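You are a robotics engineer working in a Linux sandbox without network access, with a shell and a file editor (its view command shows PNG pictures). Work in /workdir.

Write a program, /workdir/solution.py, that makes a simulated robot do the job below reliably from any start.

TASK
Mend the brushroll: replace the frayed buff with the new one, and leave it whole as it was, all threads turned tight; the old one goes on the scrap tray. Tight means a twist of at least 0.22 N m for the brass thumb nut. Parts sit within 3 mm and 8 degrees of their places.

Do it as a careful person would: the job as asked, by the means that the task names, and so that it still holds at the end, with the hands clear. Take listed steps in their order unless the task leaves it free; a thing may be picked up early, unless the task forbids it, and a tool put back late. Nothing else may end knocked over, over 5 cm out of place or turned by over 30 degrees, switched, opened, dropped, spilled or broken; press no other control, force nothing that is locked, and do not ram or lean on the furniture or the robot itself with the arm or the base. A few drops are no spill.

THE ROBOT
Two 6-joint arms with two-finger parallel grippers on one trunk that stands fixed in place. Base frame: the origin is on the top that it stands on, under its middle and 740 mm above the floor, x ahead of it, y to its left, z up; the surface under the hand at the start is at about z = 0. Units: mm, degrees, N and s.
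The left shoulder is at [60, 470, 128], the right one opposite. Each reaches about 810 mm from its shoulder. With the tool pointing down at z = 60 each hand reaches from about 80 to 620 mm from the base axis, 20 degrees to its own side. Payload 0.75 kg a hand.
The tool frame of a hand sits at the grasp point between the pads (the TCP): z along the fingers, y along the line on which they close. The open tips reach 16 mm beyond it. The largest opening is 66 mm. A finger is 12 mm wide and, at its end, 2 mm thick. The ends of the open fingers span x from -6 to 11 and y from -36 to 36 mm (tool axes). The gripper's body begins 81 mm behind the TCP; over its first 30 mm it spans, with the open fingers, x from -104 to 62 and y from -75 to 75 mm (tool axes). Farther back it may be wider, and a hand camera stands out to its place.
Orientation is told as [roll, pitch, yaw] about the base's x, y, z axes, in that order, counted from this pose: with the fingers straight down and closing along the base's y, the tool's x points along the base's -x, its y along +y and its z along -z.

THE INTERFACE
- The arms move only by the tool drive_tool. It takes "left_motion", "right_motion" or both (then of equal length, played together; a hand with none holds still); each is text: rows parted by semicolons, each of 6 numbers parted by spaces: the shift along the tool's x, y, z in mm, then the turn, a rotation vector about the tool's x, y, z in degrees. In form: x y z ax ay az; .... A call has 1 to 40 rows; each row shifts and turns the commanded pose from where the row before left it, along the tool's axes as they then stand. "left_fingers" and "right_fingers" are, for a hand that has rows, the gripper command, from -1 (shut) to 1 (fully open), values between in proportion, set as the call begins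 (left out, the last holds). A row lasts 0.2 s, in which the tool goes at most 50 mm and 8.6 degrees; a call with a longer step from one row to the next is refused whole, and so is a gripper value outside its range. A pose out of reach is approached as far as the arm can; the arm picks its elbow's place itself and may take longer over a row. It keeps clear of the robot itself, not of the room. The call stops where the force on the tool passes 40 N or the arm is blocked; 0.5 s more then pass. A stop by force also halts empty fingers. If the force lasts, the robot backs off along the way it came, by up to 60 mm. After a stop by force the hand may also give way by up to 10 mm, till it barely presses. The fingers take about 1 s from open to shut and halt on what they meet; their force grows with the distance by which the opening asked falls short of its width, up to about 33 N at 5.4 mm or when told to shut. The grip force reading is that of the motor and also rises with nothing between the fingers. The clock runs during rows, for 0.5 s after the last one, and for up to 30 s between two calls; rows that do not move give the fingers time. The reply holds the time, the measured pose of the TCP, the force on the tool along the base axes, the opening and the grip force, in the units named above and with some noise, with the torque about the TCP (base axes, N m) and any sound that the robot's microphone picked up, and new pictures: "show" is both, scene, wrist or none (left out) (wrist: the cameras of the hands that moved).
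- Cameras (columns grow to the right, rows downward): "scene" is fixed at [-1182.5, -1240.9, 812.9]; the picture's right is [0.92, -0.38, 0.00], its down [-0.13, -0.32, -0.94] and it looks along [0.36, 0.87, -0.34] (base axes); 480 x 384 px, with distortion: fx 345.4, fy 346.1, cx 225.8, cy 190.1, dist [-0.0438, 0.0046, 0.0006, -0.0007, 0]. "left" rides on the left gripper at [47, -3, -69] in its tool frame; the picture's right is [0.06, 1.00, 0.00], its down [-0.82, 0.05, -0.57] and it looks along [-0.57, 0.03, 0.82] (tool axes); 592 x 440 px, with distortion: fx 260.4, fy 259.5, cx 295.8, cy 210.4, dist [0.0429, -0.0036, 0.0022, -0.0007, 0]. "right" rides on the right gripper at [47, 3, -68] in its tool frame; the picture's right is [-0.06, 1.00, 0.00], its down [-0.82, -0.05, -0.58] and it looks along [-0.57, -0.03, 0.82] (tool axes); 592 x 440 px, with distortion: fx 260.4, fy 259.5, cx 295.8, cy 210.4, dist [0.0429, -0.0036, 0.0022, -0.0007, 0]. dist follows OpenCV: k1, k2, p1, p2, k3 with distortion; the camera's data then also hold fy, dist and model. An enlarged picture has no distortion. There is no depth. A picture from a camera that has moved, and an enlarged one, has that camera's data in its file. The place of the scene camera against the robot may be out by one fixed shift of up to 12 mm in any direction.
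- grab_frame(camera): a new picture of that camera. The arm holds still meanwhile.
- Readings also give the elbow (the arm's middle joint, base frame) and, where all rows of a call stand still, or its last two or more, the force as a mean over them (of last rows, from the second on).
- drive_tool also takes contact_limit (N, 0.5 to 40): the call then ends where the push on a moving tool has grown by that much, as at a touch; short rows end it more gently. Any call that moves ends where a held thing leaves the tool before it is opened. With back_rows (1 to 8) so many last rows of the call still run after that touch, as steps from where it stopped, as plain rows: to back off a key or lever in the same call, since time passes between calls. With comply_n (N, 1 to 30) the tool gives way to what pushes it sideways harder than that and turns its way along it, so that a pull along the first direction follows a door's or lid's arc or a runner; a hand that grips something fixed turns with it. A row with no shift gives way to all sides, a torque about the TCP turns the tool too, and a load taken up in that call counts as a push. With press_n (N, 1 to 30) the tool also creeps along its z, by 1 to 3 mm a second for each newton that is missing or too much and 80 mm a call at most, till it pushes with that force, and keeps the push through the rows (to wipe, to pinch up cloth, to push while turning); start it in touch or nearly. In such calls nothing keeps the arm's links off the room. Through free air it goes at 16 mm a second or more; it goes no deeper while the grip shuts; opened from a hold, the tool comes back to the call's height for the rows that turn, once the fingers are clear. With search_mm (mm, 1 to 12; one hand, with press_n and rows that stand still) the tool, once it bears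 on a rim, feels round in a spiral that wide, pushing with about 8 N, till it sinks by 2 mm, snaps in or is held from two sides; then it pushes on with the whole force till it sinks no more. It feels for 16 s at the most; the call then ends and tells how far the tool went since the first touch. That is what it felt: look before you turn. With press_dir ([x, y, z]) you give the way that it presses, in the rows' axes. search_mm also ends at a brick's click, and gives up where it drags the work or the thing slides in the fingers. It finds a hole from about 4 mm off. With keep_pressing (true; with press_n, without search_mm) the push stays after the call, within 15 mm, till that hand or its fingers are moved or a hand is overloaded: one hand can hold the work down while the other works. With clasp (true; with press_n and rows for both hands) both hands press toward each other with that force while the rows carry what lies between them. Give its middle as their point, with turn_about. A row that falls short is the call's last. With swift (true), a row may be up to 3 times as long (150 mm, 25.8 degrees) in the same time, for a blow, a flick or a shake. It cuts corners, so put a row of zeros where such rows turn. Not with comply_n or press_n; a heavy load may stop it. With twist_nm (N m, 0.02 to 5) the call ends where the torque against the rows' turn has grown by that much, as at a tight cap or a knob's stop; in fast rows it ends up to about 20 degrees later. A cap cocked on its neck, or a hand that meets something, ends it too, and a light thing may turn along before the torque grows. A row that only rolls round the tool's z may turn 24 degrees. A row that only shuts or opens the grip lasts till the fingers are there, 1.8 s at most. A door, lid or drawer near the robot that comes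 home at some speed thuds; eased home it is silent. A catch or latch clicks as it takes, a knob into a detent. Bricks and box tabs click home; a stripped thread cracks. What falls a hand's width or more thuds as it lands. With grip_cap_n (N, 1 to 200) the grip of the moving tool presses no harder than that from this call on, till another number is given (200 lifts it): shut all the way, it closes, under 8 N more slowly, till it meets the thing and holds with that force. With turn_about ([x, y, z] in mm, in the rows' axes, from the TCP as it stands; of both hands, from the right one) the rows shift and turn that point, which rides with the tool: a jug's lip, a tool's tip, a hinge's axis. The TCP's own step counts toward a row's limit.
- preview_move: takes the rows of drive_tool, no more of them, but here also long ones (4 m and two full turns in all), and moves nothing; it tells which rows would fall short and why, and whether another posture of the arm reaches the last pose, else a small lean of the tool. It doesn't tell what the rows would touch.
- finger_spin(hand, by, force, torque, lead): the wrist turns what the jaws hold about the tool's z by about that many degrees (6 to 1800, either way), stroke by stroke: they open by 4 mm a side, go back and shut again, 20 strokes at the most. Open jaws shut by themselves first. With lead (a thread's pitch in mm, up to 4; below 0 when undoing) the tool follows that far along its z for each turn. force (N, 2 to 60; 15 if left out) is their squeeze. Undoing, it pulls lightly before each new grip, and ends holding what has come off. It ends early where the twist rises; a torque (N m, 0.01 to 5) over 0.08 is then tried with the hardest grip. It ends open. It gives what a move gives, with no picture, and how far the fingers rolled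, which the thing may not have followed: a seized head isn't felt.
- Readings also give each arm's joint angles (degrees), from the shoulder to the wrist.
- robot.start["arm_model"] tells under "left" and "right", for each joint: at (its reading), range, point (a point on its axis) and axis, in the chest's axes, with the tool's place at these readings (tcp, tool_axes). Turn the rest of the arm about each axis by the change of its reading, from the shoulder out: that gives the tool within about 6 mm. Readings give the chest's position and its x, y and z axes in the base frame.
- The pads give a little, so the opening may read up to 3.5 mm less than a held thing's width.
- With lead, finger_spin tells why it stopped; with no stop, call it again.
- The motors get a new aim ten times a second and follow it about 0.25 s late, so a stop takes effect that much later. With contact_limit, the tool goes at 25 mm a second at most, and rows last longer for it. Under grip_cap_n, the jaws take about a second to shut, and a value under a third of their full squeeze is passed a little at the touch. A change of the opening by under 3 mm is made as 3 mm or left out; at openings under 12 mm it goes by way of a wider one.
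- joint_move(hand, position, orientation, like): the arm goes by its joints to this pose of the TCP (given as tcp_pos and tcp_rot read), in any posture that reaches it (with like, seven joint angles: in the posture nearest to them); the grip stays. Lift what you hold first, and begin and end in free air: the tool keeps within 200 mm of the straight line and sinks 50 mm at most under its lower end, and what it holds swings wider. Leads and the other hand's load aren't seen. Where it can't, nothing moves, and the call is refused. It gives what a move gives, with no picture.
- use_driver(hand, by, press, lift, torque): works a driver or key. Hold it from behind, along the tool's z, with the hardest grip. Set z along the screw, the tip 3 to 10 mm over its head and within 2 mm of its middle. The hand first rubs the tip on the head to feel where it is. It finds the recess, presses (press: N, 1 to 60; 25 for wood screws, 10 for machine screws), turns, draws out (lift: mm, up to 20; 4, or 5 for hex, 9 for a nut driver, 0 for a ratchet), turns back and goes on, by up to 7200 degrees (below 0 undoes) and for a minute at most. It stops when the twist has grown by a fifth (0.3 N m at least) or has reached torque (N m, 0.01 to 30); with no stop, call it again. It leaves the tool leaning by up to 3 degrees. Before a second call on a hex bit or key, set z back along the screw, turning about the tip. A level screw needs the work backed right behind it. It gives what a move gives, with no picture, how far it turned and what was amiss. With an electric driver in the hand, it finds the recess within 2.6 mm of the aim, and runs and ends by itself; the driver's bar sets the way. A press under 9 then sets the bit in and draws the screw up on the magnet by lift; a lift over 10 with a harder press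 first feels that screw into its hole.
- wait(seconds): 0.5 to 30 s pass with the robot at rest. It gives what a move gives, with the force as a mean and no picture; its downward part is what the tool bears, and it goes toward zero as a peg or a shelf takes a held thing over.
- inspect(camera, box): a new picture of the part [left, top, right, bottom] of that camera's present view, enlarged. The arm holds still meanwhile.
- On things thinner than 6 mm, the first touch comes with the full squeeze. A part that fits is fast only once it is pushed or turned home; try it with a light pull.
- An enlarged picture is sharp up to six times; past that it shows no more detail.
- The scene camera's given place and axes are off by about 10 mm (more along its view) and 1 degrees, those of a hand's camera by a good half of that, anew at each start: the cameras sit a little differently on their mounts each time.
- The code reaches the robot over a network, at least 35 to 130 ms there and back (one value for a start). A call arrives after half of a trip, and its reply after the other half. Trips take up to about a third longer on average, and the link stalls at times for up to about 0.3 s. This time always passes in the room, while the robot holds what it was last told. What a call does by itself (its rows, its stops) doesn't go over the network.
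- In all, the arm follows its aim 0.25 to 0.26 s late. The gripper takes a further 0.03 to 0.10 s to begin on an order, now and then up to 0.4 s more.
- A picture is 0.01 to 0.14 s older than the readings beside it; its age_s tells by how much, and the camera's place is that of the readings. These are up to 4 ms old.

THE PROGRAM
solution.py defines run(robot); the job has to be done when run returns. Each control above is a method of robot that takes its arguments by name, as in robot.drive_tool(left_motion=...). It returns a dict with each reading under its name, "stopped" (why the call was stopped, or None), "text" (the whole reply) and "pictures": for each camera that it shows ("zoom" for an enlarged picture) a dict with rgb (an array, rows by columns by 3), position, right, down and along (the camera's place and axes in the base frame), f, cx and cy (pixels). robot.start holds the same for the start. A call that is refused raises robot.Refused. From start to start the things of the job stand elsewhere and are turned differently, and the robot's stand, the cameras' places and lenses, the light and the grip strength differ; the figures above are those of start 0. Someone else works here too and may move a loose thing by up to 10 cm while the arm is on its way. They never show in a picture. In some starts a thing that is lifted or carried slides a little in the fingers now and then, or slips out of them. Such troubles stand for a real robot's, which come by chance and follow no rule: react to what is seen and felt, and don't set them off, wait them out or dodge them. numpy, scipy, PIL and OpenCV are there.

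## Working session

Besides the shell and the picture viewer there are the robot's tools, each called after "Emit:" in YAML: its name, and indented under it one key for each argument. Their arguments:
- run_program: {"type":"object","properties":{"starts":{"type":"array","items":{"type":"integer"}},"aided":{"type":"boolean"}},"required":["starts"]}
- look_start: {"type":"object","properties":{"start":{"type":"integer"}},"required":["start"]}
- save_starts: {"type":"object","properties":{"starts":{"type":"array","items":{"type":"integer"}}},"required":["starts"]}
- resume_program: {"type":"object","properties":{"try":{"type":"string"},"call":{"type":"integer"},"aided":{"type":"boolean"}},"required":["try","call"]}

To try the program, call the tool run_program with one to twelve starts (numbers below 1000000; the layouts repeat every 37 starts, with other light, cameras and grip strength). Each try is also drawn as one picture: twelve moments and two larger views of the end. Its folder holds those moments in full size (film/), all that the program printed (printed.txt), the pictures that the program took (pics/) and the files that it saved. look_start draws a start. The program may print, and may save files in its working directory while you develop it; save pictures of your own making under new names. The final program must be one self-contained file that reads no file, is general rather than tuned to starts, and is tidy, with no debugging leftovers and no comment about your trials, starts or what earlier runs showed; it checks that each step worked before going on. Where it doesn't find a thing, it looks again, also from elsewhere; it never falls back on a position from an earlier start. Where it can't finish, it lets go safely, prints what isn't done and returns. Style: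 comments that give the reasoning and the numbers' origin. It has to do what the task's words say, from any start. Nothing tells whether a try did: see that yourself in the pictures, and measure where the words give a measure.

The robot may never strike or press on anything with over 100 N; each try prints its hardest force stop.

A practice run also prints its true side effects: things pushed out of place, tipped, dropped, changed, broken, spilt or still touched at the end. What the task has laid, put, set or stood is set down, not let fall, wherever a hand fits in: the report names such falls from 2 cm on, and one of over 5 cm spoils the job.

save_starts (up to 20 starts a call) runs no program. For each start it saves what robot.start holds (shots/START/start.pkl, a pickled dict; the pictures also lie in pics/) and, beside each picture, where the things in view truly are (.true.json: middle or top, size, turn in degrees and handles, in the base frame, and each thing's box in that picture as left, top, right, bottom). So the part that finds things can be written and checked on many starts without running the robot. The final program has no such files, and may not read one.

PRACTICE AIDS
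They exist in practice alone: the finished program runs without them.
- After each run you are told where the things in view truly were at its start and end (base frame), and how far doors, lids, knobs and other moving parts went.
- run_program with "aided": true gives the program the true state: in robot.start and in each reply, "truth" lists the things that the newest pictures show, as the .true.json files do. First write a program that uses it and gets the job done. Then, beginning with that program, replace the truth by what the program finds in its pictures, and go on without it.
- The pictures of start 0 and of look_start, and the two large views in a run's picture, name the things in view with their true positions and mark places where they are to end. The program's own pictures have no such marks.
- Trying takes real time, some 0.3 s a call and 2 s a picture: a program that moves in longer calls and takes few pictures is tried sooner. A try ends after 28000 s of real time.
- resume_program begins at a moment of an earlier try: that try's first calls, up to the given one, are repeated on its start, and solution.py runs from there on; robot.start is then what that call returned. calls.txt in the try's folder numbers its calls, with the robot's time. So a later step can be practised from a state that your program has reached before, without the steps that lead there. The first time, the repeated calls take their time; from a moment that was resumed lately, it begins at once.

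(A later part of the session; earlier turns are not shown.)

```bash
cd /workdir && wc -l src/*.py && cat src/c_arm.py
```

```text
  181 src/a_base.py
  126 src/b_calib.py
  213 src/c_arm.py
  205 src/d_vision.py
  105 src/e_table.py
  231 src/f_look.py
  206 src/g_handle.py
  183 src/h_fetch.py
  118 src/j_job.py
 1568 total


# ---------------------------------------------------------------- one arm

STRETCH = 594.0                      # shoulder to wrist with the elbow still a little bent (links of 306 and 300 mm)
HAND = 200.0                         # wrist to TCP
OPEN = 66.0
HARDEST = 200.0                      # a cap on the grip that never takes effect
CRUISE = 182.0                       # TCP height at which a held part passes 25 mm over the spindle
SLACK = np.array([0.3, 0.6, 0.45, 0.6, 0.5, 0.45])   # degrees by which friction typically holds each joint back


class Arm:
    """One arm, moved and read in true (calibrated) poses."""

    def __init__(self, robot, name):
        self.robot, self.name = robot, name
        self.side = 1 if name == "left" else -1
        self.chain = Chain(robot.start["arm_model"][name], np.array(robot.start["chest position"]))
        self.shoulder = self.chain.points[1]
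        self.errors = np.zeros(12)
        self.read(robot.start)
        self.aim = self.q.copy()         # the commanded joint angles; rows count from them
        self.lags = np.array([-SLACK, SLACK])   # command less reading after a move down, and up, each joint's scale
        self.load = 0.0                  # radius of what the hand holds
        self.overreach = 0.0             # mm that the fingers have been felt to go deeper than they are reckoned to
        picture = robot.start["pictures"][name]
        p, R = self.chain.pose(self.q)
        self.mount = (R.T @ (picture["position"] - p),
                      R.T @ nearest_rotation(np.c_[picture["right"], picture["down"], picture["along"]]))
        self.lens = View(self, picture)

    def read(self, reply):
        get = lambda key: np.array(reply[f"{self.name}_{key}"])
        self.q = self.chain.angles(get("tcp_pos"), from_rpy(get("tcp_rot")), get("joint angles")[MOVING])[0]
        self.force, self.torque = get("wrist_force"), get("torque")
        self.width, self.squeeze = float(get("width")), float(get("gripper_force"))
        self.reply = reply  #D
        return reply

    def camera_pose(self, q, errors):
        p, R = self.chain.pose(q + errors[:6])
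        return p + R @ (self.mount[0] + errors[6:9]), R @ rot(errors[9:]) @ self.mount[1]

    def pose(self, q=None):
        return self.chain.pose((self.q if q is None else q) + self.errors[:6])

    def facing(self, p):
        """The yaw at which the wrist is untwisted over p."""
        return bearing(p - self.shoulder)

    def ceiling(self, p):
        """The greatest height that the TCP reaches over p with the fingers down."""
        return np.sqrt(np.maximum(STRETCH ** 2 - ((p - self.shoulder)[..., :2] ** 2).sum(-1), 0)) + self.shoulder[2] - HAND

    def in_reach(self, p):
        """The point itself or, if it is too far out or in, the nearest one at its height that the TCP reaches."""
        span = np.sqrt(STRETCH ** 2 - (p[2] + HAND - self.shoulder[2]) ** 2)
        return at(self.shoulder + heading(self.facing(p)) * np.clip(flat(p - self.shoulder), 170, span), p[2])

    def joints_for(self, p, R):
        near = self.aim + self.errors[:6]
        near[5] += self.side * (self.twist(p, R) - self.twist(*self.pose(self.aim)))
        return self.chain.angles(np.asarray(p, float), R, near)[0] - self.errors[:6]

    def twist(self, p, R):
        return wrap(yaw_of(R) - self.facing(p))

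    def rows(self, start, end):
        """Rows from one posture to another, each with the posture at its end; halved till the robot allows them."""
        (p0, R0), (p, R) = self.chain.pose(start), self.chain.pose(end)
        row = np.r_[R0.T @ (p - p0), rotvec(R0.T @ R)]
        if np.linalg.norm(row[:3]) < 49 and np.linalg.norm(row[3:]) < (8.5 if abs(row[:5]).max() > 0.05 else 23.9):
            return [(" ".join(f"{v:.4f}" for v in row), end)]
        return self.rows(start, (start + end) / 2) + self.rows((start + end) / 2, end)

    def play(self, joints, opening=None, **options):
        """Drive through these postures. Returns why the robot stopped short, or None."""
        if opening is not None:
            options[f"{self.name}_fingers"] = float(np.clip(2 * opening / OPEN - 1, -1, 1))
        rows = [row for start, end in zip([self.aim] + joints, joints) for row in self.rows(start, end)]
        for first in range(0, len(rows), 40):
            texts, ends = zip(*rows[first:first + 40])
            try:
                stopped = self.read(self.robot.drive_tool(**{f"{self.name}_motion": "; ".join(texts)}, **options))["stopped"]
            except self.robot.Refused as refusal:
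                raise Mishap(f"a move was refused ({refusal})") from None
            if not stopped and abs(ends[-1] - self.q).max() > 12:
                stopped = "it fell far short"
            self.aim = np.array(self.q if stopped else ends[-1])
            if stopped:
                st(self, 'STOPPED')  #D
                if self.load and "left the tool" in stopped:
                    raise Mishap("the hand felt its load go")
                return stopped
        return None

    def line(self, p, R, step, start):
        """Joint angles along the straight way to a pose; the wrist turns the way that its range allows."""
        p0, R0 = self.pose(start)
        p, twist = np.asarray(p, float), (self.twist(p0, R0), self.twist(p, R))
        lean = [rotvec(down(yaw_of(M)).T @ M) for M in (R0, R)]
        turn = abs(twist[1] - twist[0]) + abs(wrap(self.facing(p) - self.facing(p0))) + np.linalg.norm(lean[1] - lean[0])
        n = int(max(1, np.ceil(np.linalg.norm(p - p0) / step), np.ceil(turn / 8)))
        joints, q = [], start + self.errors[:6]
        for share in np.arange(1, n + 1) / n:
            point = p0 + share * (p - p0)
            axes = down(self.facing(point) + np.interp(share, (0, 1), twist)) @ rot(lean[0] + share * (lean[1] - lean[0]))
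            q, reached = self.chain.angles(point, axes, q)
            if not reached:
                raise Mishap(f"{point.round()} is out of the {self.name} arm's reach")
            joints.append(q - self.errors[:6])
        return joints

    def follow(self, joints):
        """Drive through free air, where any stop is a mishap."""
        if self.play(joints):
            raise Mishap(f"the {self.name} arm was stopped on its way")

    def go(self, p, R, step=35.0):
        joints = self.line(p, R, step, self.aim)
        self.follow(joints + joints[-1:])

    def travel(self, p, R, height=CRUISE):
        """Up, across above everything, and down. Far out, where the arm can't be that high, it slopes."""
        start, R0 = self.pose(self.aim)
        corners = [(start, R0), (p, R)] if flat(p - start) > 15 or abs(wrap(yaw_of(R) - yaw_of(R0))) > 10 else []
        joints = [self.aim]
        for (end, axes), order in zip(corners, (1, -1)):
            top = max(height, end[2])
            for point in [at(end, max(end[2], min(top, self.ceiling(end)))), self.in_reach(at(end, top))][::order]:
                joints += self.line(point, axes, 35, joints[-1])
        joints += self.line(p, R, 25, joints[-1])
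        self.follow(joints[1:] + joints[-1:])
        # Rows are relative, so the reckoning of the command can drift; in free air no joint lags by over a degree.
        self.aim = self.q + np.clip(self.aim - self.q, -1, 1)

    def settle(self, p, R, within):
        """Come to rest at a pose.

        The joints stick and slip by about half a degree, so small corrections fail. The last 12 mm
        are driven again and again instead, each joint's command leading by the lag that it has shown."""
        self.go(p + 12 * UP, R)
        goal = self.joints_for(p, R)
        way = np.where(goal - self.aim > 0.05, 1, -1)
        run_up = way * np.maximum(abs(goal - self.aim), 1.5 * SLACK)
        onward, backward = ((way + 1) // 2, range(6)), ((1 - way) // 2, range(6))
        for attempt in range(12):
            self.follow([goal - run_up + self.lags[backward]] * 2)
            if attempt:
                self.lags[backward] += np.clip(goal - run_up - self.q, -1, 1) / min(attempt, 2)
            self.follow([goal - share * run_up + self.lags[onward] for share in (1, 0.7, 0.45, 0.25, 0.1, 0)])
            self.lags[onward] += np.clip(goal - self.q, -1, 1) / min(attempt + 1, 3)
            miss = self.pose()[0] - p
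            if miss[2] > 6 and self.force[2] > 12:
                self.lags = np.array([-SLACK, SLACK])
                raise Mishap(f"the {self.name} hand has come down on something")
            if flat(miss) < within * (1 + 0.08 * attempt) and abs(miss[2]) < 2.5:
                break
        log('  settled', attempt, miss, to_rpy(self.pose()[1]), self.lags.ravel())  #D

    def glide(self, p, R, step=5.0, push=8.0):
        """Move straight and without leaning, in steps that are corrected from the readings.

        It gives up once it has fallen behind under a force of push N. Returns the mm that it fell short."""
        way = unit(p - self.pose()[0])
        joints = self.line(p, R, step, self.q)
        change = joints[-1] - self.q
        lead = np.where(abs(change) > 0.4, np.where(change > 0, self.lags[1], self.lags[0]), self.lags.mean(0))
        for q in joints + joints[-1:] * 3:
            stopped = self.play([(self.aim + q + lead) / 2, q + lead])
            behind = (self.pose(q)[0] - self.pose()[0]) @ way
            st(self, '   glide')  #D
            if stopped or (behind > 2 and -self.force @ way > push) or (q is joints[-1] and behind < 1.5):
                break
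            lead += 0.5 * np.clip(np.where(abs(q - self.q) > 0.5 * SLACK, q - self.q, 0), -1, 1)
        return (p - self.pose()[0]) @ way

    def roll(self, degrees, rate=20.0, **options):
        """Turn the hand about its axis, anticlockwise from above, at rate degrees a row."""
        n = int(np.ceil(abs(degrees) / rate))
        return self.play([self.aim + np.eye(6)[5] * self.side * degrees * k / n for k in range(1, n + 1)], **options)

    def rise(self, by):
        p, R = self.pose(self.aim)
        self.play([self.joints_for(p + by * UP, R)])

    def relax(self):
        """Stop pressing: command the posture that the arm is in."""
        self.play([self.q + self.lags.mean(0)])

    def shut(self, force, width=0.0):
        self.play([self.aim] * (4 if width else 1), width, grip_cap_n=force)

    def open(self, width=OPEN):
        self.play([self.aim], width)
        self.load = 0.0

    def look(self):
        return seen_by(View(self, self.robot.grab_frame(camera=self.name)["pictures"][self.name]))  #D
        return View(self, self.robot.grab_frame(camera=self.name)["pictures"][self.name])

    def zoom(self, point, size):
        """An enlarged picture of what lies within size mm of a point."""
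        lens = self.lens
        lens.p, lens.R = self.camera_pose(self.q, self.errors)
        u, v = lens.project(point)
        half = max(size * lens.f[0] / max((point - lens.p) @ lens.R[:, 2], 40), 40)
        h, w = lens.rgb.shape[:2]
        box = [int(np.clip(u - half, 0, w - 60)), int(np.clip(v - half, 0, h - 60)),
               int(np.clip(u + half, 60, w)), int(np.clip(v + half, 60, h))]
        return seen_by(View(self, self.robot.inspect(camera=self.name, box=box)["pictures"]["zoom"]))  #D
        return View(self, self.robot.inspect(camera=self.name, box=box)["pictures"]["zoom"])
```

```bash
cd /workdir && sed -n 225,325p runs/050_start226/log.txt | sed 's/ lag \[[^]]*\]//' | cut -c1-200
```

```text
      TRUE buff [208.0, -44.0, 161.0] -109.0 1
      TRUE buff [208.0, -44.0, 160.0] -109.0 1
  SEE tip v034 spindle's tip [193.7 -90.5 130.0] n [ 0. -0.  1.] share 1.00 score 0.97 y0 side 1.5
  SEE hand v035 new buff [0.8 0.1 1.2] n [-0.    0.01 -1.  ] share 1.00 score 0.84 y0 side 1.3
      TRUE buff [191.0, -90.0, 154.0] -88.0 0
      TRUE buff [192.0, -90.0, 154.0] -88.0 0
      TRUE buff [185.0, -87.0, 160.0] -88.0 2
      TRUE buff [191.0, -87.0, 146.0] -87.0 1
      TRUE buff [185.0, -88.0, 159.0] -88.0 2
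      TRUE buff [192.0, -90.0, 145.0] -87.0 1
      TRUE buff [188.0, -87.0, 160.0] -88.0 2
      TRUE buff [193.0, -89.0, 144.0] -87.0 1
  settled 2 [ 0.23 -0.97  0.53] [ 0.74 -0.24 92.76] [-0.37 -0.49 -0.72  0.4  -0.45 -0.93  0.17  0.76  0.09  0.85 -0.32 -0.35]
      TRUE buff [193.0, -90.0, 140.0] -87.0 1
   glide c263 t=419 r [194.1 -90.7 149.1] [0.7 -0.2 92.8] F [-0.1 0.4 2.2] Tz 0.01 w 50.4 3.4  
      TRUE buff [193.0, -90.0, 135.0] -87.0 1
   glide c264 t=420 r [194.2 -91.1 144.9] [0.7 -0.2 92.8] F [-0.3 -0.1 1.0] Tz -0.02 w 50.4 3.4  
      TRUE buff [193.0, -90.0, 130.0] -87.0 1
   glide c265 t=421 r [194.2 -90.8 138.9] [0.7 -0.2 92.7] F [0.2 -0.2 1.3] Tz -0.01 w 50.4 2.9  
      TRUE buff [193.0, -90.0, 124.0] -87.0 1
   glide c266 t=422 r [194.1 -91.2 133.7] [0.7 -0.1 92.7] F [0.5 -0.5 1.5] Tz -0.01 w 50.4 3.6  
      TRUE buff [194.0, -89.0, 121.0] -87.0 0
   glide c267 t=423 r [194.7 -90.6 130.1] [0.7 -0.1 92.7] F [-0.3 0.4 5.7] Tz -0.01 w 50.4 3.6  
      TRUE buff [193.0, -89.0, 117.0] -87.0 4
   glide c268 t=424 r [194.0 -90.9 125.8] [0.6 -0.3 92.7] F [0.0 1.2 1.0] Tz 0.01 w 50.4 3.2  
      TRUE buff [193.0, -89.0, 113.0] -87.0 4
   glide c269 t=425 r [194.3 -90.9 121.8] [0.6 -0.2 92.6] F [0.0 -0.6 4.4] Tz -0.03 w 51.2 5.2  
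      TRUE buff [193.0, -90.0, 112.0] -87.0 4
   glide c270 t=426 r [194.4 -90.8 120.0] [0.5 -0.3 92.6] F [0.5 -1.9 9.5] Tz -0.04 w 52.0 8.0  
put on new buff short 33.8 c270 t=426 r [194.4 -90.8 120.0] [0.5 -0.3 92.6] F [0.5 -1.9 9.5] Tz -0.04 w 52.0 8.0  
      TRUE buff [193.0, -90.0, 112.0] -84.0 0
      TRUE buff [193.0, -90.0, 107.0] -91.0 0
      TEXT c272 stopped in row 4 (right hand): the held thing left the tool; the commanded pose is now the measured one
STOPPED c272 t=428 r [194.3 -90.2 114.6] [0.5 -0.2 88.5] F [-0.2 0.4 1.3] Tz 0.24 w 50.8 4.2 stopped in row 4 (right hand): the held thing left the tool; the commanded pose is now the measured one 
MISHAP the hand felt its load go
  SEE hand v036 new buff [0.8 0.6 -1.6] n [-0.02  0.01 -1.  ] share 0.96 score 0.81 y0 side 1.8
      TRUE buff [193.0, -90.0, 110.0] -90.0 0
   glide c274 t=429 r [194.3 -89.6 118.6] [0.9 -0.1 88.5] F [-1.6 -3.3 -3.0] Tz -0.01 w 50.4 2.8  
      TRUE buff [193.0, -89.0, 113.0] -90.0 0
   glide c275 t=430 r [194.4 -89.7 121.2] [1.0 -0.0 88.7] F [-0.3 -1.5 -3.4] Tz -0.05 w 50.4 3.5  
      TRUE buff [193.0, -89.0, 118.0] -90.0 0
   glide c276 t=431 r [194.4 -89.9 126.5] [0.9 -0.2 88.7] F [-1.0 -1.5 -3.3] Tz 0.03 w 50.4 3.0  
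      TRUE buff [194.0, -89.0, 125.0] -90.0 1
   glide c277 t=432 r [194.4 -88.8 133.8] [0.7 -0.8 88.8] F [-0.1 0.2 -2.3] Tz 0.02 w 50.4 2.8  
      TRUE buff [193.0, -89.0, 131.0] -90.0 0
   glide c278 t=433 r [194.4 -89.6 139.3] [0.8 -0.6 88.4] F [0.9 0.7 -3.5] Tz 0.04 w 50.4 2.9  
      TRUE buff [195.0, -90.0, 135.0] -90.0 0
   glide c279 t=434 r [195.4 -90.4 143.4] [0.2 -0.2 88.6] F [-0.2 0.4 -2.7] Tz 0.03 w 50.4 2.8  
      TRUE buff [195.0, -89.0, 140.0] -90.0 1
   glide c280 t=435 r [195.9 -89.3 148.2] [0.1 -0.3 88.6] F [0.1 0.9 -2.6] Tz 0.05 w 50.4 3.3  
      TRUE buff [194.0, -89.0, 144.0] -90.0 0
   glide c281 t=436 r [195.0 -89.3 152.2] [0.2 -0.4 88.6] F [-0.1 0.7 -1.4] Tz 0.01 w 50.4 3.2  
      TRUE buff [211.0, -47.0, 171.0] -108.0 1
  SEE tip v037 spindle's tip [193.8 -90.4 130.0] n [0. 0. 1.] share 1.00 score 0.97 y0 side 1.3
  SEE hand v038 new buff [1.2 0.4 -0.7] n [-0.01  0.02 -1.  ] share 1.00 score 0.85 y0 side 0.4
      TRUE buff [193.0, -87.0, 154.0] -87.0 0
      TRUE buff [193.0, -87.0, 153.0] -87.0 0
      TRUE buff [188.0, -83.0, 159.0] -87.0 2
      TRUE buff [193.0, -86.0, 141.0] -87.0 1
      TRUE buff [187.0, -86.0, 156.0] -87.0 2
      TRUE buff [194.0, -89.0, 143.0] -87.0 1
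  settled 1 [ 0.11 -0.12  0.36] [ 1.06 -0.83 91.76] [-0.19 -0.56 -1.12 -0.26 -0.09 -0.19  0.42  0.39  0.33  0.09  0.49  0.2 ]
      TRUE buff [194.0, -89.0, 139.0] -87.0 1
   glide c291 t=447 r [194.7 -89.2 147.8] [1.1 -0.8 91.8] F [-1.0 -0.3 2.0] Tz 0.01 w 50.4 3.7  
      TRUE buff [194.0, -89.0, 135.0] -87.0 1
   glide c292 t=448 r [194.7 -89.0 143.5] [1.1 -0.7 91.8] F [0.6 0.3 1.2] Tz 0.06 w 50.4 3.6  
      TRUE buff [194.0, -89.0, 129.0] -87.0 1
   glide c293 t=449 r [194.7 -89.5 137.8] [1.1 -0.8 91.7] F [0.3 0.0 1.9] Tz 0.03 w 50.4 3.2  
      TRUE buff [194.0, -89.0, 123.0] -87.0 1
   glide c294 t=450 r [194.7 -89.7 131.8] [1.0 -0.6 91.7] F [0.1 0.1 1.9] Tz 0.03 w 50.4 3.3  
      TRUE buff [194.0, -89.0, 121.0] -87.0 3
   glide c295 t=451 r [194.7 -89.2 128.7] [1.0 -0.8 91.7] F [0.1 0.7 6.6] Tz 0.02 w 50.4 3.8  
      TRUE buff [193.0, -89.0, 115.0] -88.0 5
   glide c296 t=452 r [194.4 -89.4 122.7] [1.0 -0.7 91.7] F [0.7 -0.4 1.5] Tz 0.03 w 50.4 3.3  
      TRUE buff [194.0, -89.0, 113.0] -88.0 5
   glide c297 t=453 r [194.6 -89.5 120.6] [0.9 -0.7 91.6] F [0.7 -2.5 8.6] Tz -0.06 w 51.6 7.7  
put on new buff short 36.3 c297 t=453 r [194.6 -89.5 120.6] [0.9 -0.7 91.6] F [0.7 -2.5 8.6] Tz -0.06 w 51.6 7.7  
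      TRUE buff [193.0, -90.0, 94.0] -89.0 2
      TEXT c298 stopped in row 2 (right hand): the held thing left the tool; the commanded pose is now the measured one
STOPPED c298 t=454 r [194.5 -89.7 116.6] [1.0 -0.7 95.2] F [-0.4 -0.9 0.1] Tz -0.02 w 51.2 0.6 stopped in row 2 (right hand): the held thing left the tool; the commanded pose is now the measured one 
MISHAP the hand felt its load go
      TRUE buff [193.0, -90.0, 94.0] -88.0 2
  SEE hand v039 new buff [6.2 5.2 3.2] n [-0.07 -0.05 -1.  ] share 0.27 score 0.32 y0 side 4.3
      TRUE buff [193.0, -90.0, 94.0] -89.0 1
      TRUE buff [193.0, -90.0, 76.0] -89.0 0
      TEXT c301 stopped in row 3 (right hand): the held thing left the tool; the commanded pose is now the measured one
STOPPED c301 t=457 r [194.8 -90.7 172.9] [1.4 0.2 95.3] F [0.7 1.0 -2.6] Tz 0.06 w 36.8 0.0 stopped in row 3 (right hand): the held thing left the tool; the commanded pose is now the measured one 
MISHAP the right arm was stopped on its way
      TRUE buff [194.0, -90.0, 76.0] -89.0 0
  SEE sight v040 new buff [178.4 17.2 17.8] n [0. 0. 1.] share 0.00 score 0.05 y1 side 33.5
  SEE sight v041 new buff [160.0 27.6 14.8] n [0. 0. 1.] share 0.00 score 0.05 y1 side 4.5
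  SEE aslant v042 new buff [136.0 12.3 28.8] n [-0.99  0.08  0.06] share 0.01 score 0.00 y0 side 0.0
  SEE sight v048 new buff [194.4 -91.0 84.9] n [ 0. -0.  1.] share 0.93 score 0.82 y0 side 0.0
STOPPED c321 t=498 r [192.7 -91.2 145.1] [-0.7 -2.3 89.9] F [0.7 0.7 1.7] Tz 0.0 w 0.0 20.7 stopped in row 2 (right hand): the force on the tool passed its limit at 52 N (the readings are from after t
MISHAP the right arm was stopped on its way
  SEE sight v049 new buff [194.3 -90.7 84.9] n [ 0. -0.  1.] share 0.94 score 0.84 y0 side -0.2
STOPPED c325 t=504 r [193.7 -89.3 145.2] [-0.9 -2.4 89.6] F [0.5 1.0 2.0] Tz -0.01 w 0.0 22.0 stopped in row 2 (right hand): the force on the tool passed its limit at 51 N (the readings are from after
MISHAP the right arm was stopped on its way
  SEE sight v050 new buff [194.2 -90.7 84.8] n [0. 0. 1.] share 0.93 score 0.83 y0 side -0.3
STOPPED c329 t=511 r [193.0 -90.3 145.0] [-0.8 -2.4 89.6] F [0.8 1.1 2.0] Tz 0.02 w 0.0 20.9 stopped in row 2 (right hand): the force on the tool passed its limit at 44 N (the readings are from after 
MISHAP the right arm was stopped on its way
```

```bash
cd /workdir && cat src/g_handle.py src/j_job.py
```

```text
# ---------------------------------------------------------------- handling the parts

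BUFF_GRIPS = (51.0, 50.0, 49.0)      # openings that hold a buff (53 mm) without squashing its hole out of square
STROKE = 300.0                       # degrees of the wrist's range that are used to turn the nut
TIGHT = 0.22                         # N m, from the task


class Handler(Lookout):
    """Grips, carries and places the round parts, always from above and across their rims."""

    held = None                          # the held part's top face, in the tool's frame

    def shut_on(self, arm, part, force):
        for opening in BUFF_GRIPS if part.seams else [0]:
            arm.shut(force, opening)
            if abs(arm.width - part.width) < 4.5 and arm.squeeze > 1.3:      # a buff slides out of a lighter grip
                return
            st(arm, 'regrip')  #D
            if arm.width > part.width + 4.5 and self.on_spindle(arm.pose()[0]):
                arm.overreach = 3.0      # they have caught the wider part below it
            arm.open(58)
        self.let_go(arm)
        raise Mishap(f"the {part.name} is not between the fingers")

    def grip(self, arm, part, face):
        bite = min(part.height - 3, 13)  # the tips stay 3 mm or more above whatever the part lies on
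        p = face.centre + (16 - bite + arm.overreach) * UP
        R = down(self.best_yaw(arm, p))
        if part.seams:                   # squashed corner to corner, a buff's hole tends to bind on the shank
            square = down(self.best_yaw(arm, p, bearing(face.side) + np.arange(0, 360, 90)))
            if self.crowding(p, square) <= self.crowding(p, R) and abs(arm.twist(p, square)) < 150:
                R = square
        arm.travel(p + (bite + 16) * UP, R)
        arm.settle(p + (bite + 4) * UP, R, 1.3)
        if not self.on_spindle(p):
            # Someone may have moved it while the hand was on its way.
            view = arm.zoom(face.centre, 8 + part.width / 2)
            again = find_face(view, part, face.centre, face.normal, reach=3)
            lf('again', view, part, again)  #D
            if again.share < 0.5:
                raise Mishap(f"the {part.name} has been moved")
        if arm.glide(p, R, 6) > 4:
            raise Mishap(f"the fingers met something beside the {part.name}")
        self.take_hold(arm, part, face)

    def take_hold(self, arm, part, face):
        self.shut_on(arm, part, part.grip)
        st(arm, 'gripped ' + part.name)  #D
        p, R = arm.pose()
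        self.held, arm.load = face.moved(-R.T @ p, R.T), part.width / 2

    def in_hand(self, arm, part):
        """Measure how the part sits in the fingers now; it may have slid."""
        p, R = arm.pose()
        if abs(arm.width - part.width) > 6:
            raise Mishap(f"the {part.name} is not in the hand")
        guess = self.held.moved(p, R)
        view = arm.zoom(guess.centre, 8 + part.width / 2)
        if part.seams:
            # A buff is squashed to the jaws' width; stretching space across the jaws makes it round again.
            squash = R @ np.diag([1, 1 - max(55.3 - arm.width, 0) / 95, 1]) @ R.T
            view.p, view.R = p + np.linalg.solve(squash, view.p - p), squash @ view.R
        face = find_face(view, part, guess.centre, guess.normal, 10, 6, 8)
        self.held = face.moved(-R.T @ p, R.T)
        self.held.score = face.score; self.held.yellow = face.yellow; lf('hand', view, part, self.held)  #D
        if face.share < 0.5 or tilt_of(-self.held.normal) > 20 or self.held.centre[2] > 13 + arm.overreach:
            raise Mishap(f"the {part.name} sits badly in the hand")

    def placing(self, part, bottom, yaw):
        """The tool's pose that has the held part level, with its underside's middle at a point."""
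        R = down(yaw) @ swing(self.held.normal, -UP)
        return bottom + part.height * UP - R @ self.held.centre, R

    def lift(self, arm, part):
        """Draw the held part off the spindle or the table, gently enough to leave the stand where it is."""
        p, R = arm.pose()
        threaded = self.on_spindle(p)
        by = (TIP.top + 6 if threaded else 20) + part.height - (p + R @ self.held.centre)[2]
        if by > 3 and arm.glide(p + by * UP, R, 5 if threaded else 10, 6 if part is NUT else 12) > 5:
            self.note(part, at(p, part.height))
            self.let_go(arm)
            raise Mishap(f"the {part.name} does not come off")

    def let_go(self, arm):
        arm.open(60)                     # no wider, so that the fingers stay off the tray's walls
        p, R = arm.pose()
        if p[2] + 25 < arm.ceiling(p):
            arm.glide(p + 25 * UP, R, 13, 12)
        arm.open()

    def set_down(self, arm, part, spot):
        yaw = self.best_yaw(arm, spot + 20 * UP)
        arm.travel(*self.placing(part, spot + 35 * UP, yaw))
        self.in_hand(arm, part)
        short = arm.glide(*self.placing(part, spot - 2 * UP, yaw), 10, 5)
        st(arm, 'set down %s short %.1f' % (part.name, short))  #D
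        if short > 9:
            self.table.wood[self.table.distance_to(spot) < 30] = False
            raise Astray(f"something is in the way under the {part.name}")
        self.spots[part] = spot + part.height * UP
        self.let_go(arm)

    def unload(self, arm, part):
        """Empty the hand without seeing how the part sits in it, if it is there at all."""
        arm.load = 0.0
        arm.shut(10)
        if arm.width > 20:               # wider than the spindle
            spot = self.free_spot([arm])
            R = down(self.best_yaw(arm, spot + 20 * UP))
            arm.travel(at(spot, 65), R)
            arm.glide(at(spot, 18), R, 5, 6)
        self.note(part, at(arm.pose()[0], part.height))
        st(arm, 'unloaded')  #D
        self.let_go(arm)

    def put_on(self, arm, part):
        """Slide the held part down the spindle, its square hole turned to fit the shank."""
        square = self.find_tip(arm)
        self.in_hand(arm, part)
        tip = at(self.axis, TIP.top)
        yaw = self.best_yaw(arm, tip, square - bearing(self.placing(part, tip, 0)[1] @ self.held.side) + np.arange(0, 360, 90))
        arm.go(*self.placing(part, tip + 18 * UP, yaw))
        arm.settle(*self.placing(part, tip + 4 * UP, yaw), 0.9)
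        for _ in range(3):
            short = arm.glide(*self.placing(part, at(tip, part.seat), yaw))
            st(arm, 'put on %s short %.1f' % (part.name, short))  #D
            if short < 4:
                self.spots.pop(part, None)
                return self.let_go(arm)
            for turn in (6, -12, 6):     # it has caught on the shank's corners: wriggle it
                arm.roll(turn, 3)
        raise Mishap(f"the {part.name} does not go down the spindle")

    def wind_up(self, arm, to):
        """Roll the wrist to this angle of its range."""
        arm.roll(to - arm.side * arm.aim[5], 23)

    def unscrew(self, arm, face):
        """Turn the nut up its stud till it only rests there, 7 mm above its seat; the pitch is 1 mm."""
        self.grip(arm, NUT, face)
        arm.shut(HARDEST)
        self.wind_up(arm, STROKE / 2)
        for _ in range(int(np.clip(np.ceil((NUT.top + 9 - face.centre[2]) * 360 / STROKE), 2, 8))):
            arm.open(46)
            arm.rise(0.6)                # a little less than the nut rises, so that the hand never pulls on it
            self.wind_up(arm, -STROKE / 2)
            self.shut_on(arm, NUT, NUT.grip)
            arm.roll(STROKE)
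            st(arm, 'stroke')  #D
        self.let_go(arm)

    def screw_on(self, arm):
        """Set the nut on its stud, run it down till it bears on the flange, and tighten it."""
        self.find_tip(arm)
        self.in_hand(arm, NUT)
        tip = at(self.axis, TIP.top)
        yaw = self.best_yaw(arm, tip)
        arm.go(*self.placing(NUT, tip + 18 * UP, yaw))
        arm.settle(*self.placing(NUT, tip + 2 * UP, yaw), 0.5)
        short = arm.glide(*self.placing(NUT, at(tip, NUT.seat + 5), yaw), 3, 5)
        st(arm, 'nut on, short %.1f' % short)  #D
        if short > 6:
            raise Mishap("the thumb nut does not go on the stud")
        self.spots.pop(NUT, None)
        self.wind_up(arm, -STROKE / 2)
        arm.relax()
        arm.open(46)
        arm.glide(at(self.axis, NUT.top + 5 + arm.overreach), arm.pose()[1])
        drags, twist = [0.1], 0.0        # N m; the wrist's own friction is measured in the free strokes
        for _ in range(12):
            self.wind_up(arm, STROKE / 2)
            self.shut_on(arm, NUT, 20)
            if arm.roll(-STROKE, 10, twist_nm=0.15):
                twist = self.tighten(arm, np.median(drags))
                if twist > 1.3 * TIGHT:
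                    break
            else:
                st(arm, 'run down')  #D
                drags.append(arm.torque[2])
            arm.open(46)
        self.let_go(arm)
        if twist <= 1.3 * TIGHT:
            raise Mishap("the thumb nut does not get tight")
        print(f"The thumb nut was tightened to {twist:.2f} N m.")

    def tighten(self, arm, drag):
        """Short turns with the hardest grip, till the twist has twice been ample. Returns the greatest twist.

        Each turn adds about 0.1 N m; at about 0.5 N m the pads slip, which spares the thread."""
        twists = []
        while len(twists) < 12 and sum(twist > 1.5 * TIGHT for twist in twists) < 2:
            if arm.side * arm.aim[5] < -STROKE / 2:
                arm.open(46)
                self.wind_up(arm, 0)
            self.shut_on(arm, NUT, HARDEST)
            arm.roll(-6, 6)
            twists.append(arm.torque[2] - drag)
            leaning = arm.force[2] > 2
            st(arm, 'burst')  #D
            arm.open(40)
            if leaning:                  # a push on the nut unloads the thread and hides the twist
                arm.rise(1)
        log('twists', np.array(twists), drag)  #D
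        return max(twists)


# ---------------------------------------------------------------- the job

READY, ASIDE, TRAY, SPINDLE = "ready", "aside", "on the scrap tray", "on the spindle"
STEPS = [(NEW, READY), (NUT, ASIDE), (FLANGE, ASIDE), (RING, ASIDE), (OLD, TRAY),
         (NEW, SPINDLE), (RING, SPINDLE), (FLANGE, SPINDLE), (NUT, SPINDLE)]


class Job(Fetcher):
    """Moves part after part, and starts a move over from what it sees whenever something goes amiss."""

    def target(self, goal):
        return self.tray if goal == TRAY else self.axis

    def holder(self, part):
        """The arm that still has a good hold of the part, if any."""
        for arm in self.arms:
            if arm.load:
                try:
                    self.in_hand(arm, part)
                    return arm
                except Mishap:
                    self.unload(arm, part)
        return None

    def pick_up(self, part, goal):
        arm, face = self.lay_flat(part, self.target(goal))
        if self.on_spindle(face.centre):
            self.levels.setdefault(part.seat, face.centre[2])
            if part is NUT:
                self.unscrew(arm, face)
                arm, face = self.locate(part)
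        self.grip(arm, part, face)
        return arm

    def seated(self, part, face):
        """Whether a part is level and within 3 mm of its place; the height seen at first cancels the camera's error."""
        level = np.clip(self.levels.get(part.seat, 0), part.top, part.top + 4)
        return self.on_spindle(face.centre) and face.centre[2] < level + 3 and tilt_of(face.normal) < 6

    def deliver(self, arm, part, goal):
        """Take the held part to its goal, or toward it. Returns whether it is seen to be there."""
        if goal == SPINDLE and part is not NUT and self.seated(part, self.held.moved(*arm.pose())):
            self.spots.pop(part, None)   # it has gone home after all
            self.let_go(arm)
            return self.seated(part, self.locate(part)[1])
        self.lift(arm, part)
        if goal == ASIDE or self.headroom(arm, self.target(goal)) < 0:
            self.set_down(arm, part, self.free_spot([arm] if goal == ASIDE else self.arms))
            return goal == ASIDE
        if goal == TRAY:
            self.set_down(arm, part, at(self.tray, TRAY_FLOOR))
            face = self.locate(part)[1]
            tray = Table(self.look_round(self.engage(arm), self.tray)).tray()
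            log('tray now', tray)  #D
            if tray is None or flat(face.centre - tray) > TRAY_SIZE / 2 - 20:
                raise Astray(f"the {part.name} has missed the tray")
            return True
        if part is NUT:
            self.screw_on(arm)
        else:
            self.put_on(arm, part)
        return self.seated(part, self.locate(part)[1])

    def move(self, part, goal):
        for _ in range(20):
            try:
                if goal == READY:
                    self.empty_hands(part)
                    self.lay_flat(part)
                    return
                arm = self.holder(part) or self.pick_up(part, goal)
                if self.deliver(arm, part, goal):
                    return
            except Mishap as mishap:
                log('MISHAP', mishap)  #D
                print(f"Looking again: {mishap}.")
                if isinstance(mishap, Astray):
                    self.empty_hands(part)
                    self.get_bearings()
        raise Trouble(f"the {part.name} could not be put {goal}")

    def empty_hands(self, part):
        for arm in self.arms:
            if arm.load:
                self.unload(arm, part)

    def withdraw(self, part):
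        """Leave nothing in the fingers and the hands clear, as far as that still can be done."""
        with suppress(Trouble):
            self.empty_hands(part)
        for arm in self.arms:
            with suppress(Trouble):
                arm.open()
                self.park(arm)

    def work(self):
        steps = list(STEPS)
        try:
            self.get_bearings()
            self.ready_new_buff()
            while steps:
                self.move(*steps[0])
                steps.pop(0)
                if len(steps) == 4 and EXTRA: self.survey(SURVEY)  #D
        except Trouble as trouble:
            log('TROUBLE', trouble)  #D
            print(f"Stopped: {trouble}. Not done: " + ", ".join(f"{part.name} {goal}" for part, goal in steps) + ".")
        else:
            log('DONE')  #D
            print("The brushroll has its new buff, the nut is tight, and the frayed buff is on the scrap tray.")
        self.withdraw(steps[0][0] if steps else None)


def run(robot):
    robot = Spy(robot)  #D
    Job(robot).work()
```

```bash
cd /workdir && cat src/h_fetch.py src/a_base.py
```

```text
# ---------------------------------------------------------------- getting a part to lie flat and free

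LEANS = (-40, -20, 0, 20, 40)        # leaning farther, the gripper's body would touch the table
CLEAR_OF_FOOT = 96.0                 # distance from the spindle at which a buff lies beside the foot, less the map's error
RIDING = 5.0                         # the stand leans by 8 degrees or more on top of a buff, by 2 with one wedged in


class Fetcher(Handler):
    """Rights parts that have tumbled, and frees a buff that is caught under the stand."""

    snags = ()                           # grips that were blocked: the way up the fingers, and the way from what blocked them

    def lay_flat(self, part, then=None):
        """Like locate, but a part that is askew or on the stand's foot is first laid flat on the table."""
        for _ in range(5):
            arm, face = self.locate(part, then)
            if self.on_spindle(face.centre) or (tilt_of(face.normal) < 12 and flat(face.centre - self.axis) > CLEAR_OF_FOOT - 4):
                return arm, face
            self.turn_up(arm, part, face)
        raise Mishap(f"the {part.name} will not lie flat")

    def righting_grips(self, arm, part, face):
        """Ways to take a tilted part across its level diameter: cost, pose, lean at the release, and the tilt left then."""
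        tilt, middle = tilt_of(face.normal), face.centre - face.normal * part.height / 2
        for yaw in bearing(face.normal) + np.arange(0, 360, 180 if 12 < tilt < 168 else 15):
            slant = np.degrees(np.arctan2(-face.normal @ heading(yaw), face.normal[2]))      # in the sense of the hand's lean
            for lean in LEANS:
                R = down(yaw, lean)
                p = middle - 10 * R[:, 2]                     # the tips go 6 mm past its middle, but stay off the table
                p[2] = max(p[2], middle[2] - part.rise(tilt) + 20)
                cost = self.awkwardness(arm, p, R) + abs(lean) * (2 if middle[1] < ORNAMENTS else 10)
                cost += 1000 * sum((-R[:, 2] - back) @ away < 0.15 for back, away in self.snags)
                for release in range(LEANS[0], LEANS[-1] + 1, 5):
                    left = wrap(slant + release - lean)
                    yield cost + 4 * abs(left) + 30 * max(abs(left) - 55, 0), p, R, release, left

    def turn_up(self, arm, part, face):
        """Carry a part to a free place and turn it toward upright by leaning the hand; from upside down that takes two goes."""
        _, p, R, release, left = min(self.righting_grips(arm, part, face), key=lambda grip: grip[0])
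        log('turn up', _, p, to_rpy(R), release, left)  #D
        arm.travel(p - 50 * R[:, 2], R)
        arm.settle(p - 30 * R[:, 2], R, 1.5)
        if arm.glide(p, R, 6) > 5:
            self.snags += ((-R[:, 2], unit(np.cross(arm.torque, UP) + 1e-6)),)
            self.let_go(arm)
            raise Mishap(f"the hand met something beside the {part.name}")
        self.take_hold(arm, part, face)
        self.snags = ()
        arm.glide(p + 40 * UP, R, 10, 12)
        del self.spots[part]
        spot = self.free_spot([arm], 85)
        self.spots[part] = at(spot, part.height)
        yaw = self.best_yaw(arm, at(spot, 25), lean=release)
        R, middle = down(yaw, release), self.held.centre - self.held.normal * part.height / 2

        def tcp(tilt):
            """Where the TCP is when the part, at this tilt, rests with its edge on the spot."""
            inward = np.sign(left) * heading(tilt) @ [part.width / 2, -part.height / 2, 0]
            p = at(spot, part.rise(tilt)) + inward * heading(yaw) - R @ middle
            return at(p, max(p[2], 20))

        arm.travel(tcp(abs(left)) + 30 * UP, R)
        arm.glide(tcp(abs(left)), R, 6, 5)
        if abs(left) < 70:               # it pivots between the pads, down on its face
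            arm.glide(tcp(0), R, 4, 6)
        st(arm, 'turned')  #D
        p, R = arm.pose()
        self.spots[part] = at(p + R @ middle, part.height)
        self.let_go(arm)

    def caught_buff(self):
        """Find the stand afresh. Returns the middle of a buff that shows at its foot, or None."""
        table = Table(self.look_round(self.engage(self.arm_for(self.axis)), self.axis))
        if table.stand() is None:
            table = Table(self.get_bearings())
        self.axis = table.stand()
        middle = table.buff_at_foot(self.axis)
        log('at foot', self.axis, middle, middle is not None and flat(middle - self.axis), time.strftime('%T'))  #D
        return middle

    def is_loose(self, middle):
        """Whether a buff at the foot lies clear of it, or has sprung out and stands on its edge."""
        distance = flat(middle - self.axis)
        if FOOT_RADIUS < distance < CLEAR_OF_FOOT:
            face = self.sight_aslant(self.working, NEW, middle)
            return face is not None and tilt_of(face.normal) > 40
        return distance >= CLEAR_OF_FOOT

    def find_top(self):
        """The nut's face on a stand that may lean, and the direction of its spindle."""
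        arm, guess = self.engage(self.arm_for(self.axis)), at(self.axis, NUT.top + 10)
        self.hover(arm, guess + 25 * UP, -10)
        view = arm.zoom(guess, 70)
        # Riding on the buff, the stand leans by up to 20 degrees, which puts the nut 45 mm off its place.
        nut = max((find_face(view, NUT, guess + 130 * at(normal, 0), normal, 20, 12, 6)
                   for normal in [UP] + [rot(14 * heading(turn)) @ UP for turn in range(0, 360, 45)]), key=lambda face: face.share)
        lf('stand', view, NUT, nut)  #D
        if nut.share < 0.55:
            raise Mishap("the top of the stand is not seen")
        return nut, unit(nut.centre - at(self.axis, nut.centre[2] - NUT.top + FOOT_HEIGHT))

    def bear_down(self, nut, axis, seconds, way):
        """Hold the stand by its nut and press on it, which slowly squeezes out a buff from under its foot."""
        p = nut.centre - 7 * axis + 11 * UP
        arm = self.engage(max(self.arms, key=lambda arm: arm.ceiling(p + 15 * heading(way))))
        R = down(self.best_yaw(arm, p, [way, way + 180]))     # the jaws close across the way that the stand is to go
        arm.travel(arm.in_reach(p + 28 * UP), R)
        arm.glide(p, R, 7)
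        self.shut_on(arm, NUT, NUT.grip)
        with suppress(Mishap):
            if (nut.centre - NUT.top * axis)[2] - FOOT_RADIUS * flat(axis) > 9:
                # It balances on the buff; only with its rim on the table does the foot act as a wedge.
                p = arm.in_reach(p + 40 * heading(way) - 4 * UP)
                arm.go(p, R, 2)
            arm.glide(p - 25 * UP, R, 5, 10)
            st(arm, 'pressing')  #D
            level = arm.pose()[0][2]
            for _ in range(int(np.ceil(seconds / 10))):
                arm.read(arm.robot.wait(seconds=10))
                st(arm, 'waited')  #D
                if abs(arm.pose()[0][2] - level) > 5:         # the foot has ridden up on the buff, or come off it
                    break
        arm.relax()
        self.let_go(arm)

    def draw_out(self, middle):
        """Pinch the part of a buff that sticks out, leaning away from the brushroll, and pull it from under the foot."""
        out = unit(middle - self.axis)
        arm = self.engage(self.arm_for(middle + 100 * out))
        tips = at(self.axis + max(flat(middle - self.axis), FOOT_RADIUS + 4) * out, 7)
        R = min(down(bearing(-out), 30), down(bearing(out), -30), key=lambda R: self.awkwardness(arm, tips - 16 * R[:, 2], R))
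        p = tips - R @ [2.5, 0, 16]
        arm.travel(p + 15 * out + 40 * UP, R)
        arm.settle(p + 8 * out + 20 * UP, R, 1.5)
        if arm.glide(p, R, 6) < 5:
            arm.shut(20)
            st(arm, 'pinched')  #D
            with suppress(Mishap):       # raised at its outer end, the buff lets the foot slide off it
                arm.go(p + 16 * UP + 45 * out, R, 0.7)
                arm.read(arm.robot.wait(seconds=8))
            st(arm, 'pulled')  #D
            arm.relax()
            arm.glide(at(arm.pose()[0], p[2]), R, 4, 5)
            self.spots[NEW] = at(middle + arm.pose()[0] - p, NEW.height)
        arm.open()
        arm.go(arm.pose()[0] + 10 * out + 40 * UP, R, 10)

    def free_new_buff(self):
        """Find the new buff. If it shows under the stand, which is too heavy to lift, or shows nowhere, work it out from there."""
        last, lean = np.inf, 180.0
        for round_ in range(30):
            middle = self.caught_buff()
            distance = 0 if middle is None else flat(middle - self.axis)
            loose = middle is not None and self.is_loose(middle)
            if loose:
                self.spots[NEW] = at(middle, NEW.height)
            if (loose or (middle is None and last > 60)) and self.search(NEW):
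                return self.get_bearings()
            last = distance
            with suppress(Mishap):
                nut, axis = self.find_top()
                if tilt_of(axis) < RIDING and nut.centre[2] > NUT.top + NEW.height / 2:       # balanced on top of it
                    self.bear_down(nut, axis, 100, lean)
                elif tilt_of(axis) < RIDING:                  # a pinch would make the wedged buff throw the stand off
                    lean = bearing(nut.normal)
                    self.bear_down(nut, axis, 100, 135 * round_ if middle is None else bearing(self.axis - middle))
                elif distance < FOOT_RADIUS:                  # it creeps out by about a millimetre in 8 s
                    self.bear_down(nut, axis, min(8 * (FOOT_RADIUS + 4 - distance), 150), bearing(axis))
                else:
                    self.draw_out(middle)
        raise Trouble("the new buff is neither on the table nor to be got from under the stand")

    def ready_new_buff(self):
        """Before anything is taken apart, make sure that the new buff can be had."""
        for place in self.table.outlines(NEW)[:2]:
            with suppress(Mishap):
                if flat(place - self.axis) > CLEAR_OF_FOOT and self.sight(self.engage(self.arm_for(place)), NEW, place):
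                    self.spots[NEW] = place
                    return
        self.spots[NEW] = at(self.tray, NEW.height)
        self.free_new_buff()
"""Replace the frayed buff of a brushroll.

From the top, the spindle of the red stand carries a thumb nut, a flange, a tan ring and the frayed
buff. The first three are laid aside, the frayed buff goes on the scrap tray, and the stack is built
up again on the new buff; last, the nut is turned till its twist is well over the one asked for.

The arms' readings are some millimetres and degrees off, more than the parts' holes allow. So both
arms first calibrate themselves on the table's wood grain, and each part is measured by a hand camera
before it is taken, while it is held, and after it has been put on.

Units are mm, degrees, N and s; places are in the base frame unless said otherwise.
"""

from contextlib import suppress

import cv2
import numpy as np
from scipy.ndimage import minimum_filter1d
from scipy.optimize import least_squares, minimize
from scipy.spatial.transform import Rotation

UP = np.array([0.0, 0.0, 1.0])
TOOL_DOWN = np.diag([-1.0, 1.0, -1.0])
MOVING = [0, 1, 3, 4, 5, 6]          # the third of the seven listed joints is fixed


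class Trouble(Exception):
    """A step that could not be done."""


class Mishap(Trouble):
    """A step that failed but may be tried again after a fresh look."""


class Astray(Mishap):
    """A mishap that shows the map of the table to be out of date."""


def rot(vec):
    """Rotation matrix of a rotation vector in degrees."""
    return cv2.Rodrigues(np.radians(np.asarray(vec, float)))[0]


def rotvec(R):
    return Rotation.from_matrix(R).as_rotvec(degrees=True)


def from_rpy(rpy):
    return Rotation.from_euler("xyz", rpy, degrees=True).as_matrix() @ TOOL_DOWN


def down(yaw, lean=0.0, roll=0.0):
    """Fingers down at this yaw; with lean > 0 they point ahead, away from the camera's side."""
    return rot([0, 0, yaw]) @ rot([0, -lean, 0]) @ rot([roll, 0, 0]) @ TOOL_DOWN


def yaw_of(R):
    return np.degrees(np.arctan2(-R[0, 1], R[1, 1]))


def heading(deg):
    return np.array([np.cos(np.radians(deg)), np.sin(np.radians(deg)), 0.0])


def bearing(v):
    return np.degrees(np.arctan2(v[1], v[0]))


def wrap(deg, period=360.0):
    return (deg + period / 2) % period - period / 2


def at(p, z):
    return np.array([p[0], p[1], z], float)


def flat(v):
    return float(np.hypot(v[0], v[1]))


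def unit(v):
    return v / np.linalg.norm(v)


def tilt_of(v):
    return np.degrees(np.arctan2(flat(v), v[2]))


def swing(a, b):
    """The smallest rotation that takes the unit vector a to b."""
    axis = np.cross(a, b)
    return rot(axis / max(np.linalg.norm(axis), 1e-9) * np.degrees(np.arctan2(np.linalg.norm(axis), a @ b)))


def nearest_rotation(M):
    u, _, vt = np.linalg.svd(M)
    return u @ vt


class Chain:
    """Forward and inverse kinematics of one arm, from the model that the robot gives."""

    def __init__(self, model, chest):
        self.zero = np.array(model["at"])[MOVING]
        self.axes = np.array([unit(np.array(model["axis"][j])) for j in MOVING])
        self.points = np.array(model["point"])[MOVING] + chest
        self.limits = np.array(model["range"])[MOVING]
        self.tcp = np.array(model["tcp"]) + chest
        self.tool = nearest_rotation(np.array(model["tool_axes"]).T)

    def pose(self, q, with_jacobian=False):
        R, t, axes, points = np.eye(3), np.zeros(3), [], []
        for axis, point, angle in zip(self.axes, self.points, q - self.zero):
            axes.append(R @ axis)
            points.append(R @ point + t)
            turn = rot(axis * angle)
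            t, R = t + R @ (point - turn @ point), R @ turn
        p = R @ self.tcp + t
        if not with_jacobian:
            return p, R @ self.tool
        axes = np.array(axes)
        return p, R @ self.tool, np.vstack([np.radians(np.cross(axes, p - np.array(points))).T, axes.T])

    def angles(self, p, R, q):
        """Joint angles near q for the pose, and whether they reach it within their ranges."""
        q = np.array(q, float)
        for _ in range(40):
            p0, R0, J = self.pose(q, True)
            miss = np.r_[p - p0, rotvec(R @ R0.T)]
            if abs(miss).max() < 1e-3:
                return q, bool(((q > self.limits[:, 0]) & (q < self.limits[:, 1])).all())
            step = np.linalg.solve(J.T @ J + 1e-4 * np.eye(6), J.T @ miss)
            q += step * min(1.0, 20 / abs(step).max())
        return q, False


class View:
    """A hand camera's picture; its place follows the arm's calibration."""

    def __init__(self, arm, picture):
        self.arm, self.rgb = arm, picture["rgb"]
        self.f = np.array([picture["f"], picture.get("fy") or picture["f"]])
        self.centre = np.array([picture["cx"], picture["cy"]])
        self.dist = np.zeros(5) if picture.get("dist") is None else np.array(picture["dist"], float)
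        R = nearest_rotation(np.c_[picture["right"], picture["down"], picture["along"]]) @ arm.mount[1].T
        self.q = arm.chain.angles(picture["position"] - R @ arm.mount[0], R, arm.q)[0]
        self.width, self.load = arm.width, arm.load
        self.p, self.R = arm.camera_pose(self.q, arm.errors)

    def tool(self):
        return self.arm.pose(self.q)

    def project(self, points):
        """Pixels of points in the base frame; those far outside the view land at -99."""
        local = (np.asarray(points, float) - self.p) @ self.R
        depth = np.maximum(local[..., 2], 1e-3)
        x, y = local[..., 0] / depth, local[..., 1] / depth
        r2 = x * x + y * y
        k1, k2, p1, p2, _ = self.dist
        radial = 1 + k1 * r2 + k2 * r2 * r2
        uv = np.stack([x * radial + 2 * p1 * x * y + p2 * (r2 + 2 * x * x),
                       y * radial + p1 * (r2 + 2 * y * y) + 2 * p2 * x * y], -1) * self.f + self.centre
        return np.where((r2 < 3)[..., None], uv, -99.0)

    def inside(self, uv, margin=2):
        h, w = self.rgb.shape[:2]
        return (uv[..., 0] > margin) & (uv[..., 0] < w - 1 - margin) & (uv[..., 1] > margin) & (uv[..., 1] < h - 1 - margin)

    def past_fingers(self, points):
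        """Which points no finger hides: those short of the tips (tool x 11, z 16), and those between the jaws."""
        p, R = self.tool()
        eye, sight = (self.p - p) @ R, (points - self.p) @ R
        short = sight[..., 0] * (18 - eye[2]) > sight[..., 2] * (max(11, self.load) + 2 - eye[0])
        between = abs(eye[1] + sight[..., 1] * (eye[0] + 18) / np.maximum(-sight[..., 0], 1e-6)) < self.width / 2 - 2
        return short if self.load else short | between

    def sample(self, points, image=None):
        """Colours at a 2-D array of points, and where these are in the picture."""
        uv = self.project(points).astype(np.float32)
        colours = cv2.remap(self.rgb if image is None else image, uv[..., 0], uv[..., 1], cv2.INTER_LINEAR)
        return colours, self.inside(uv)
```

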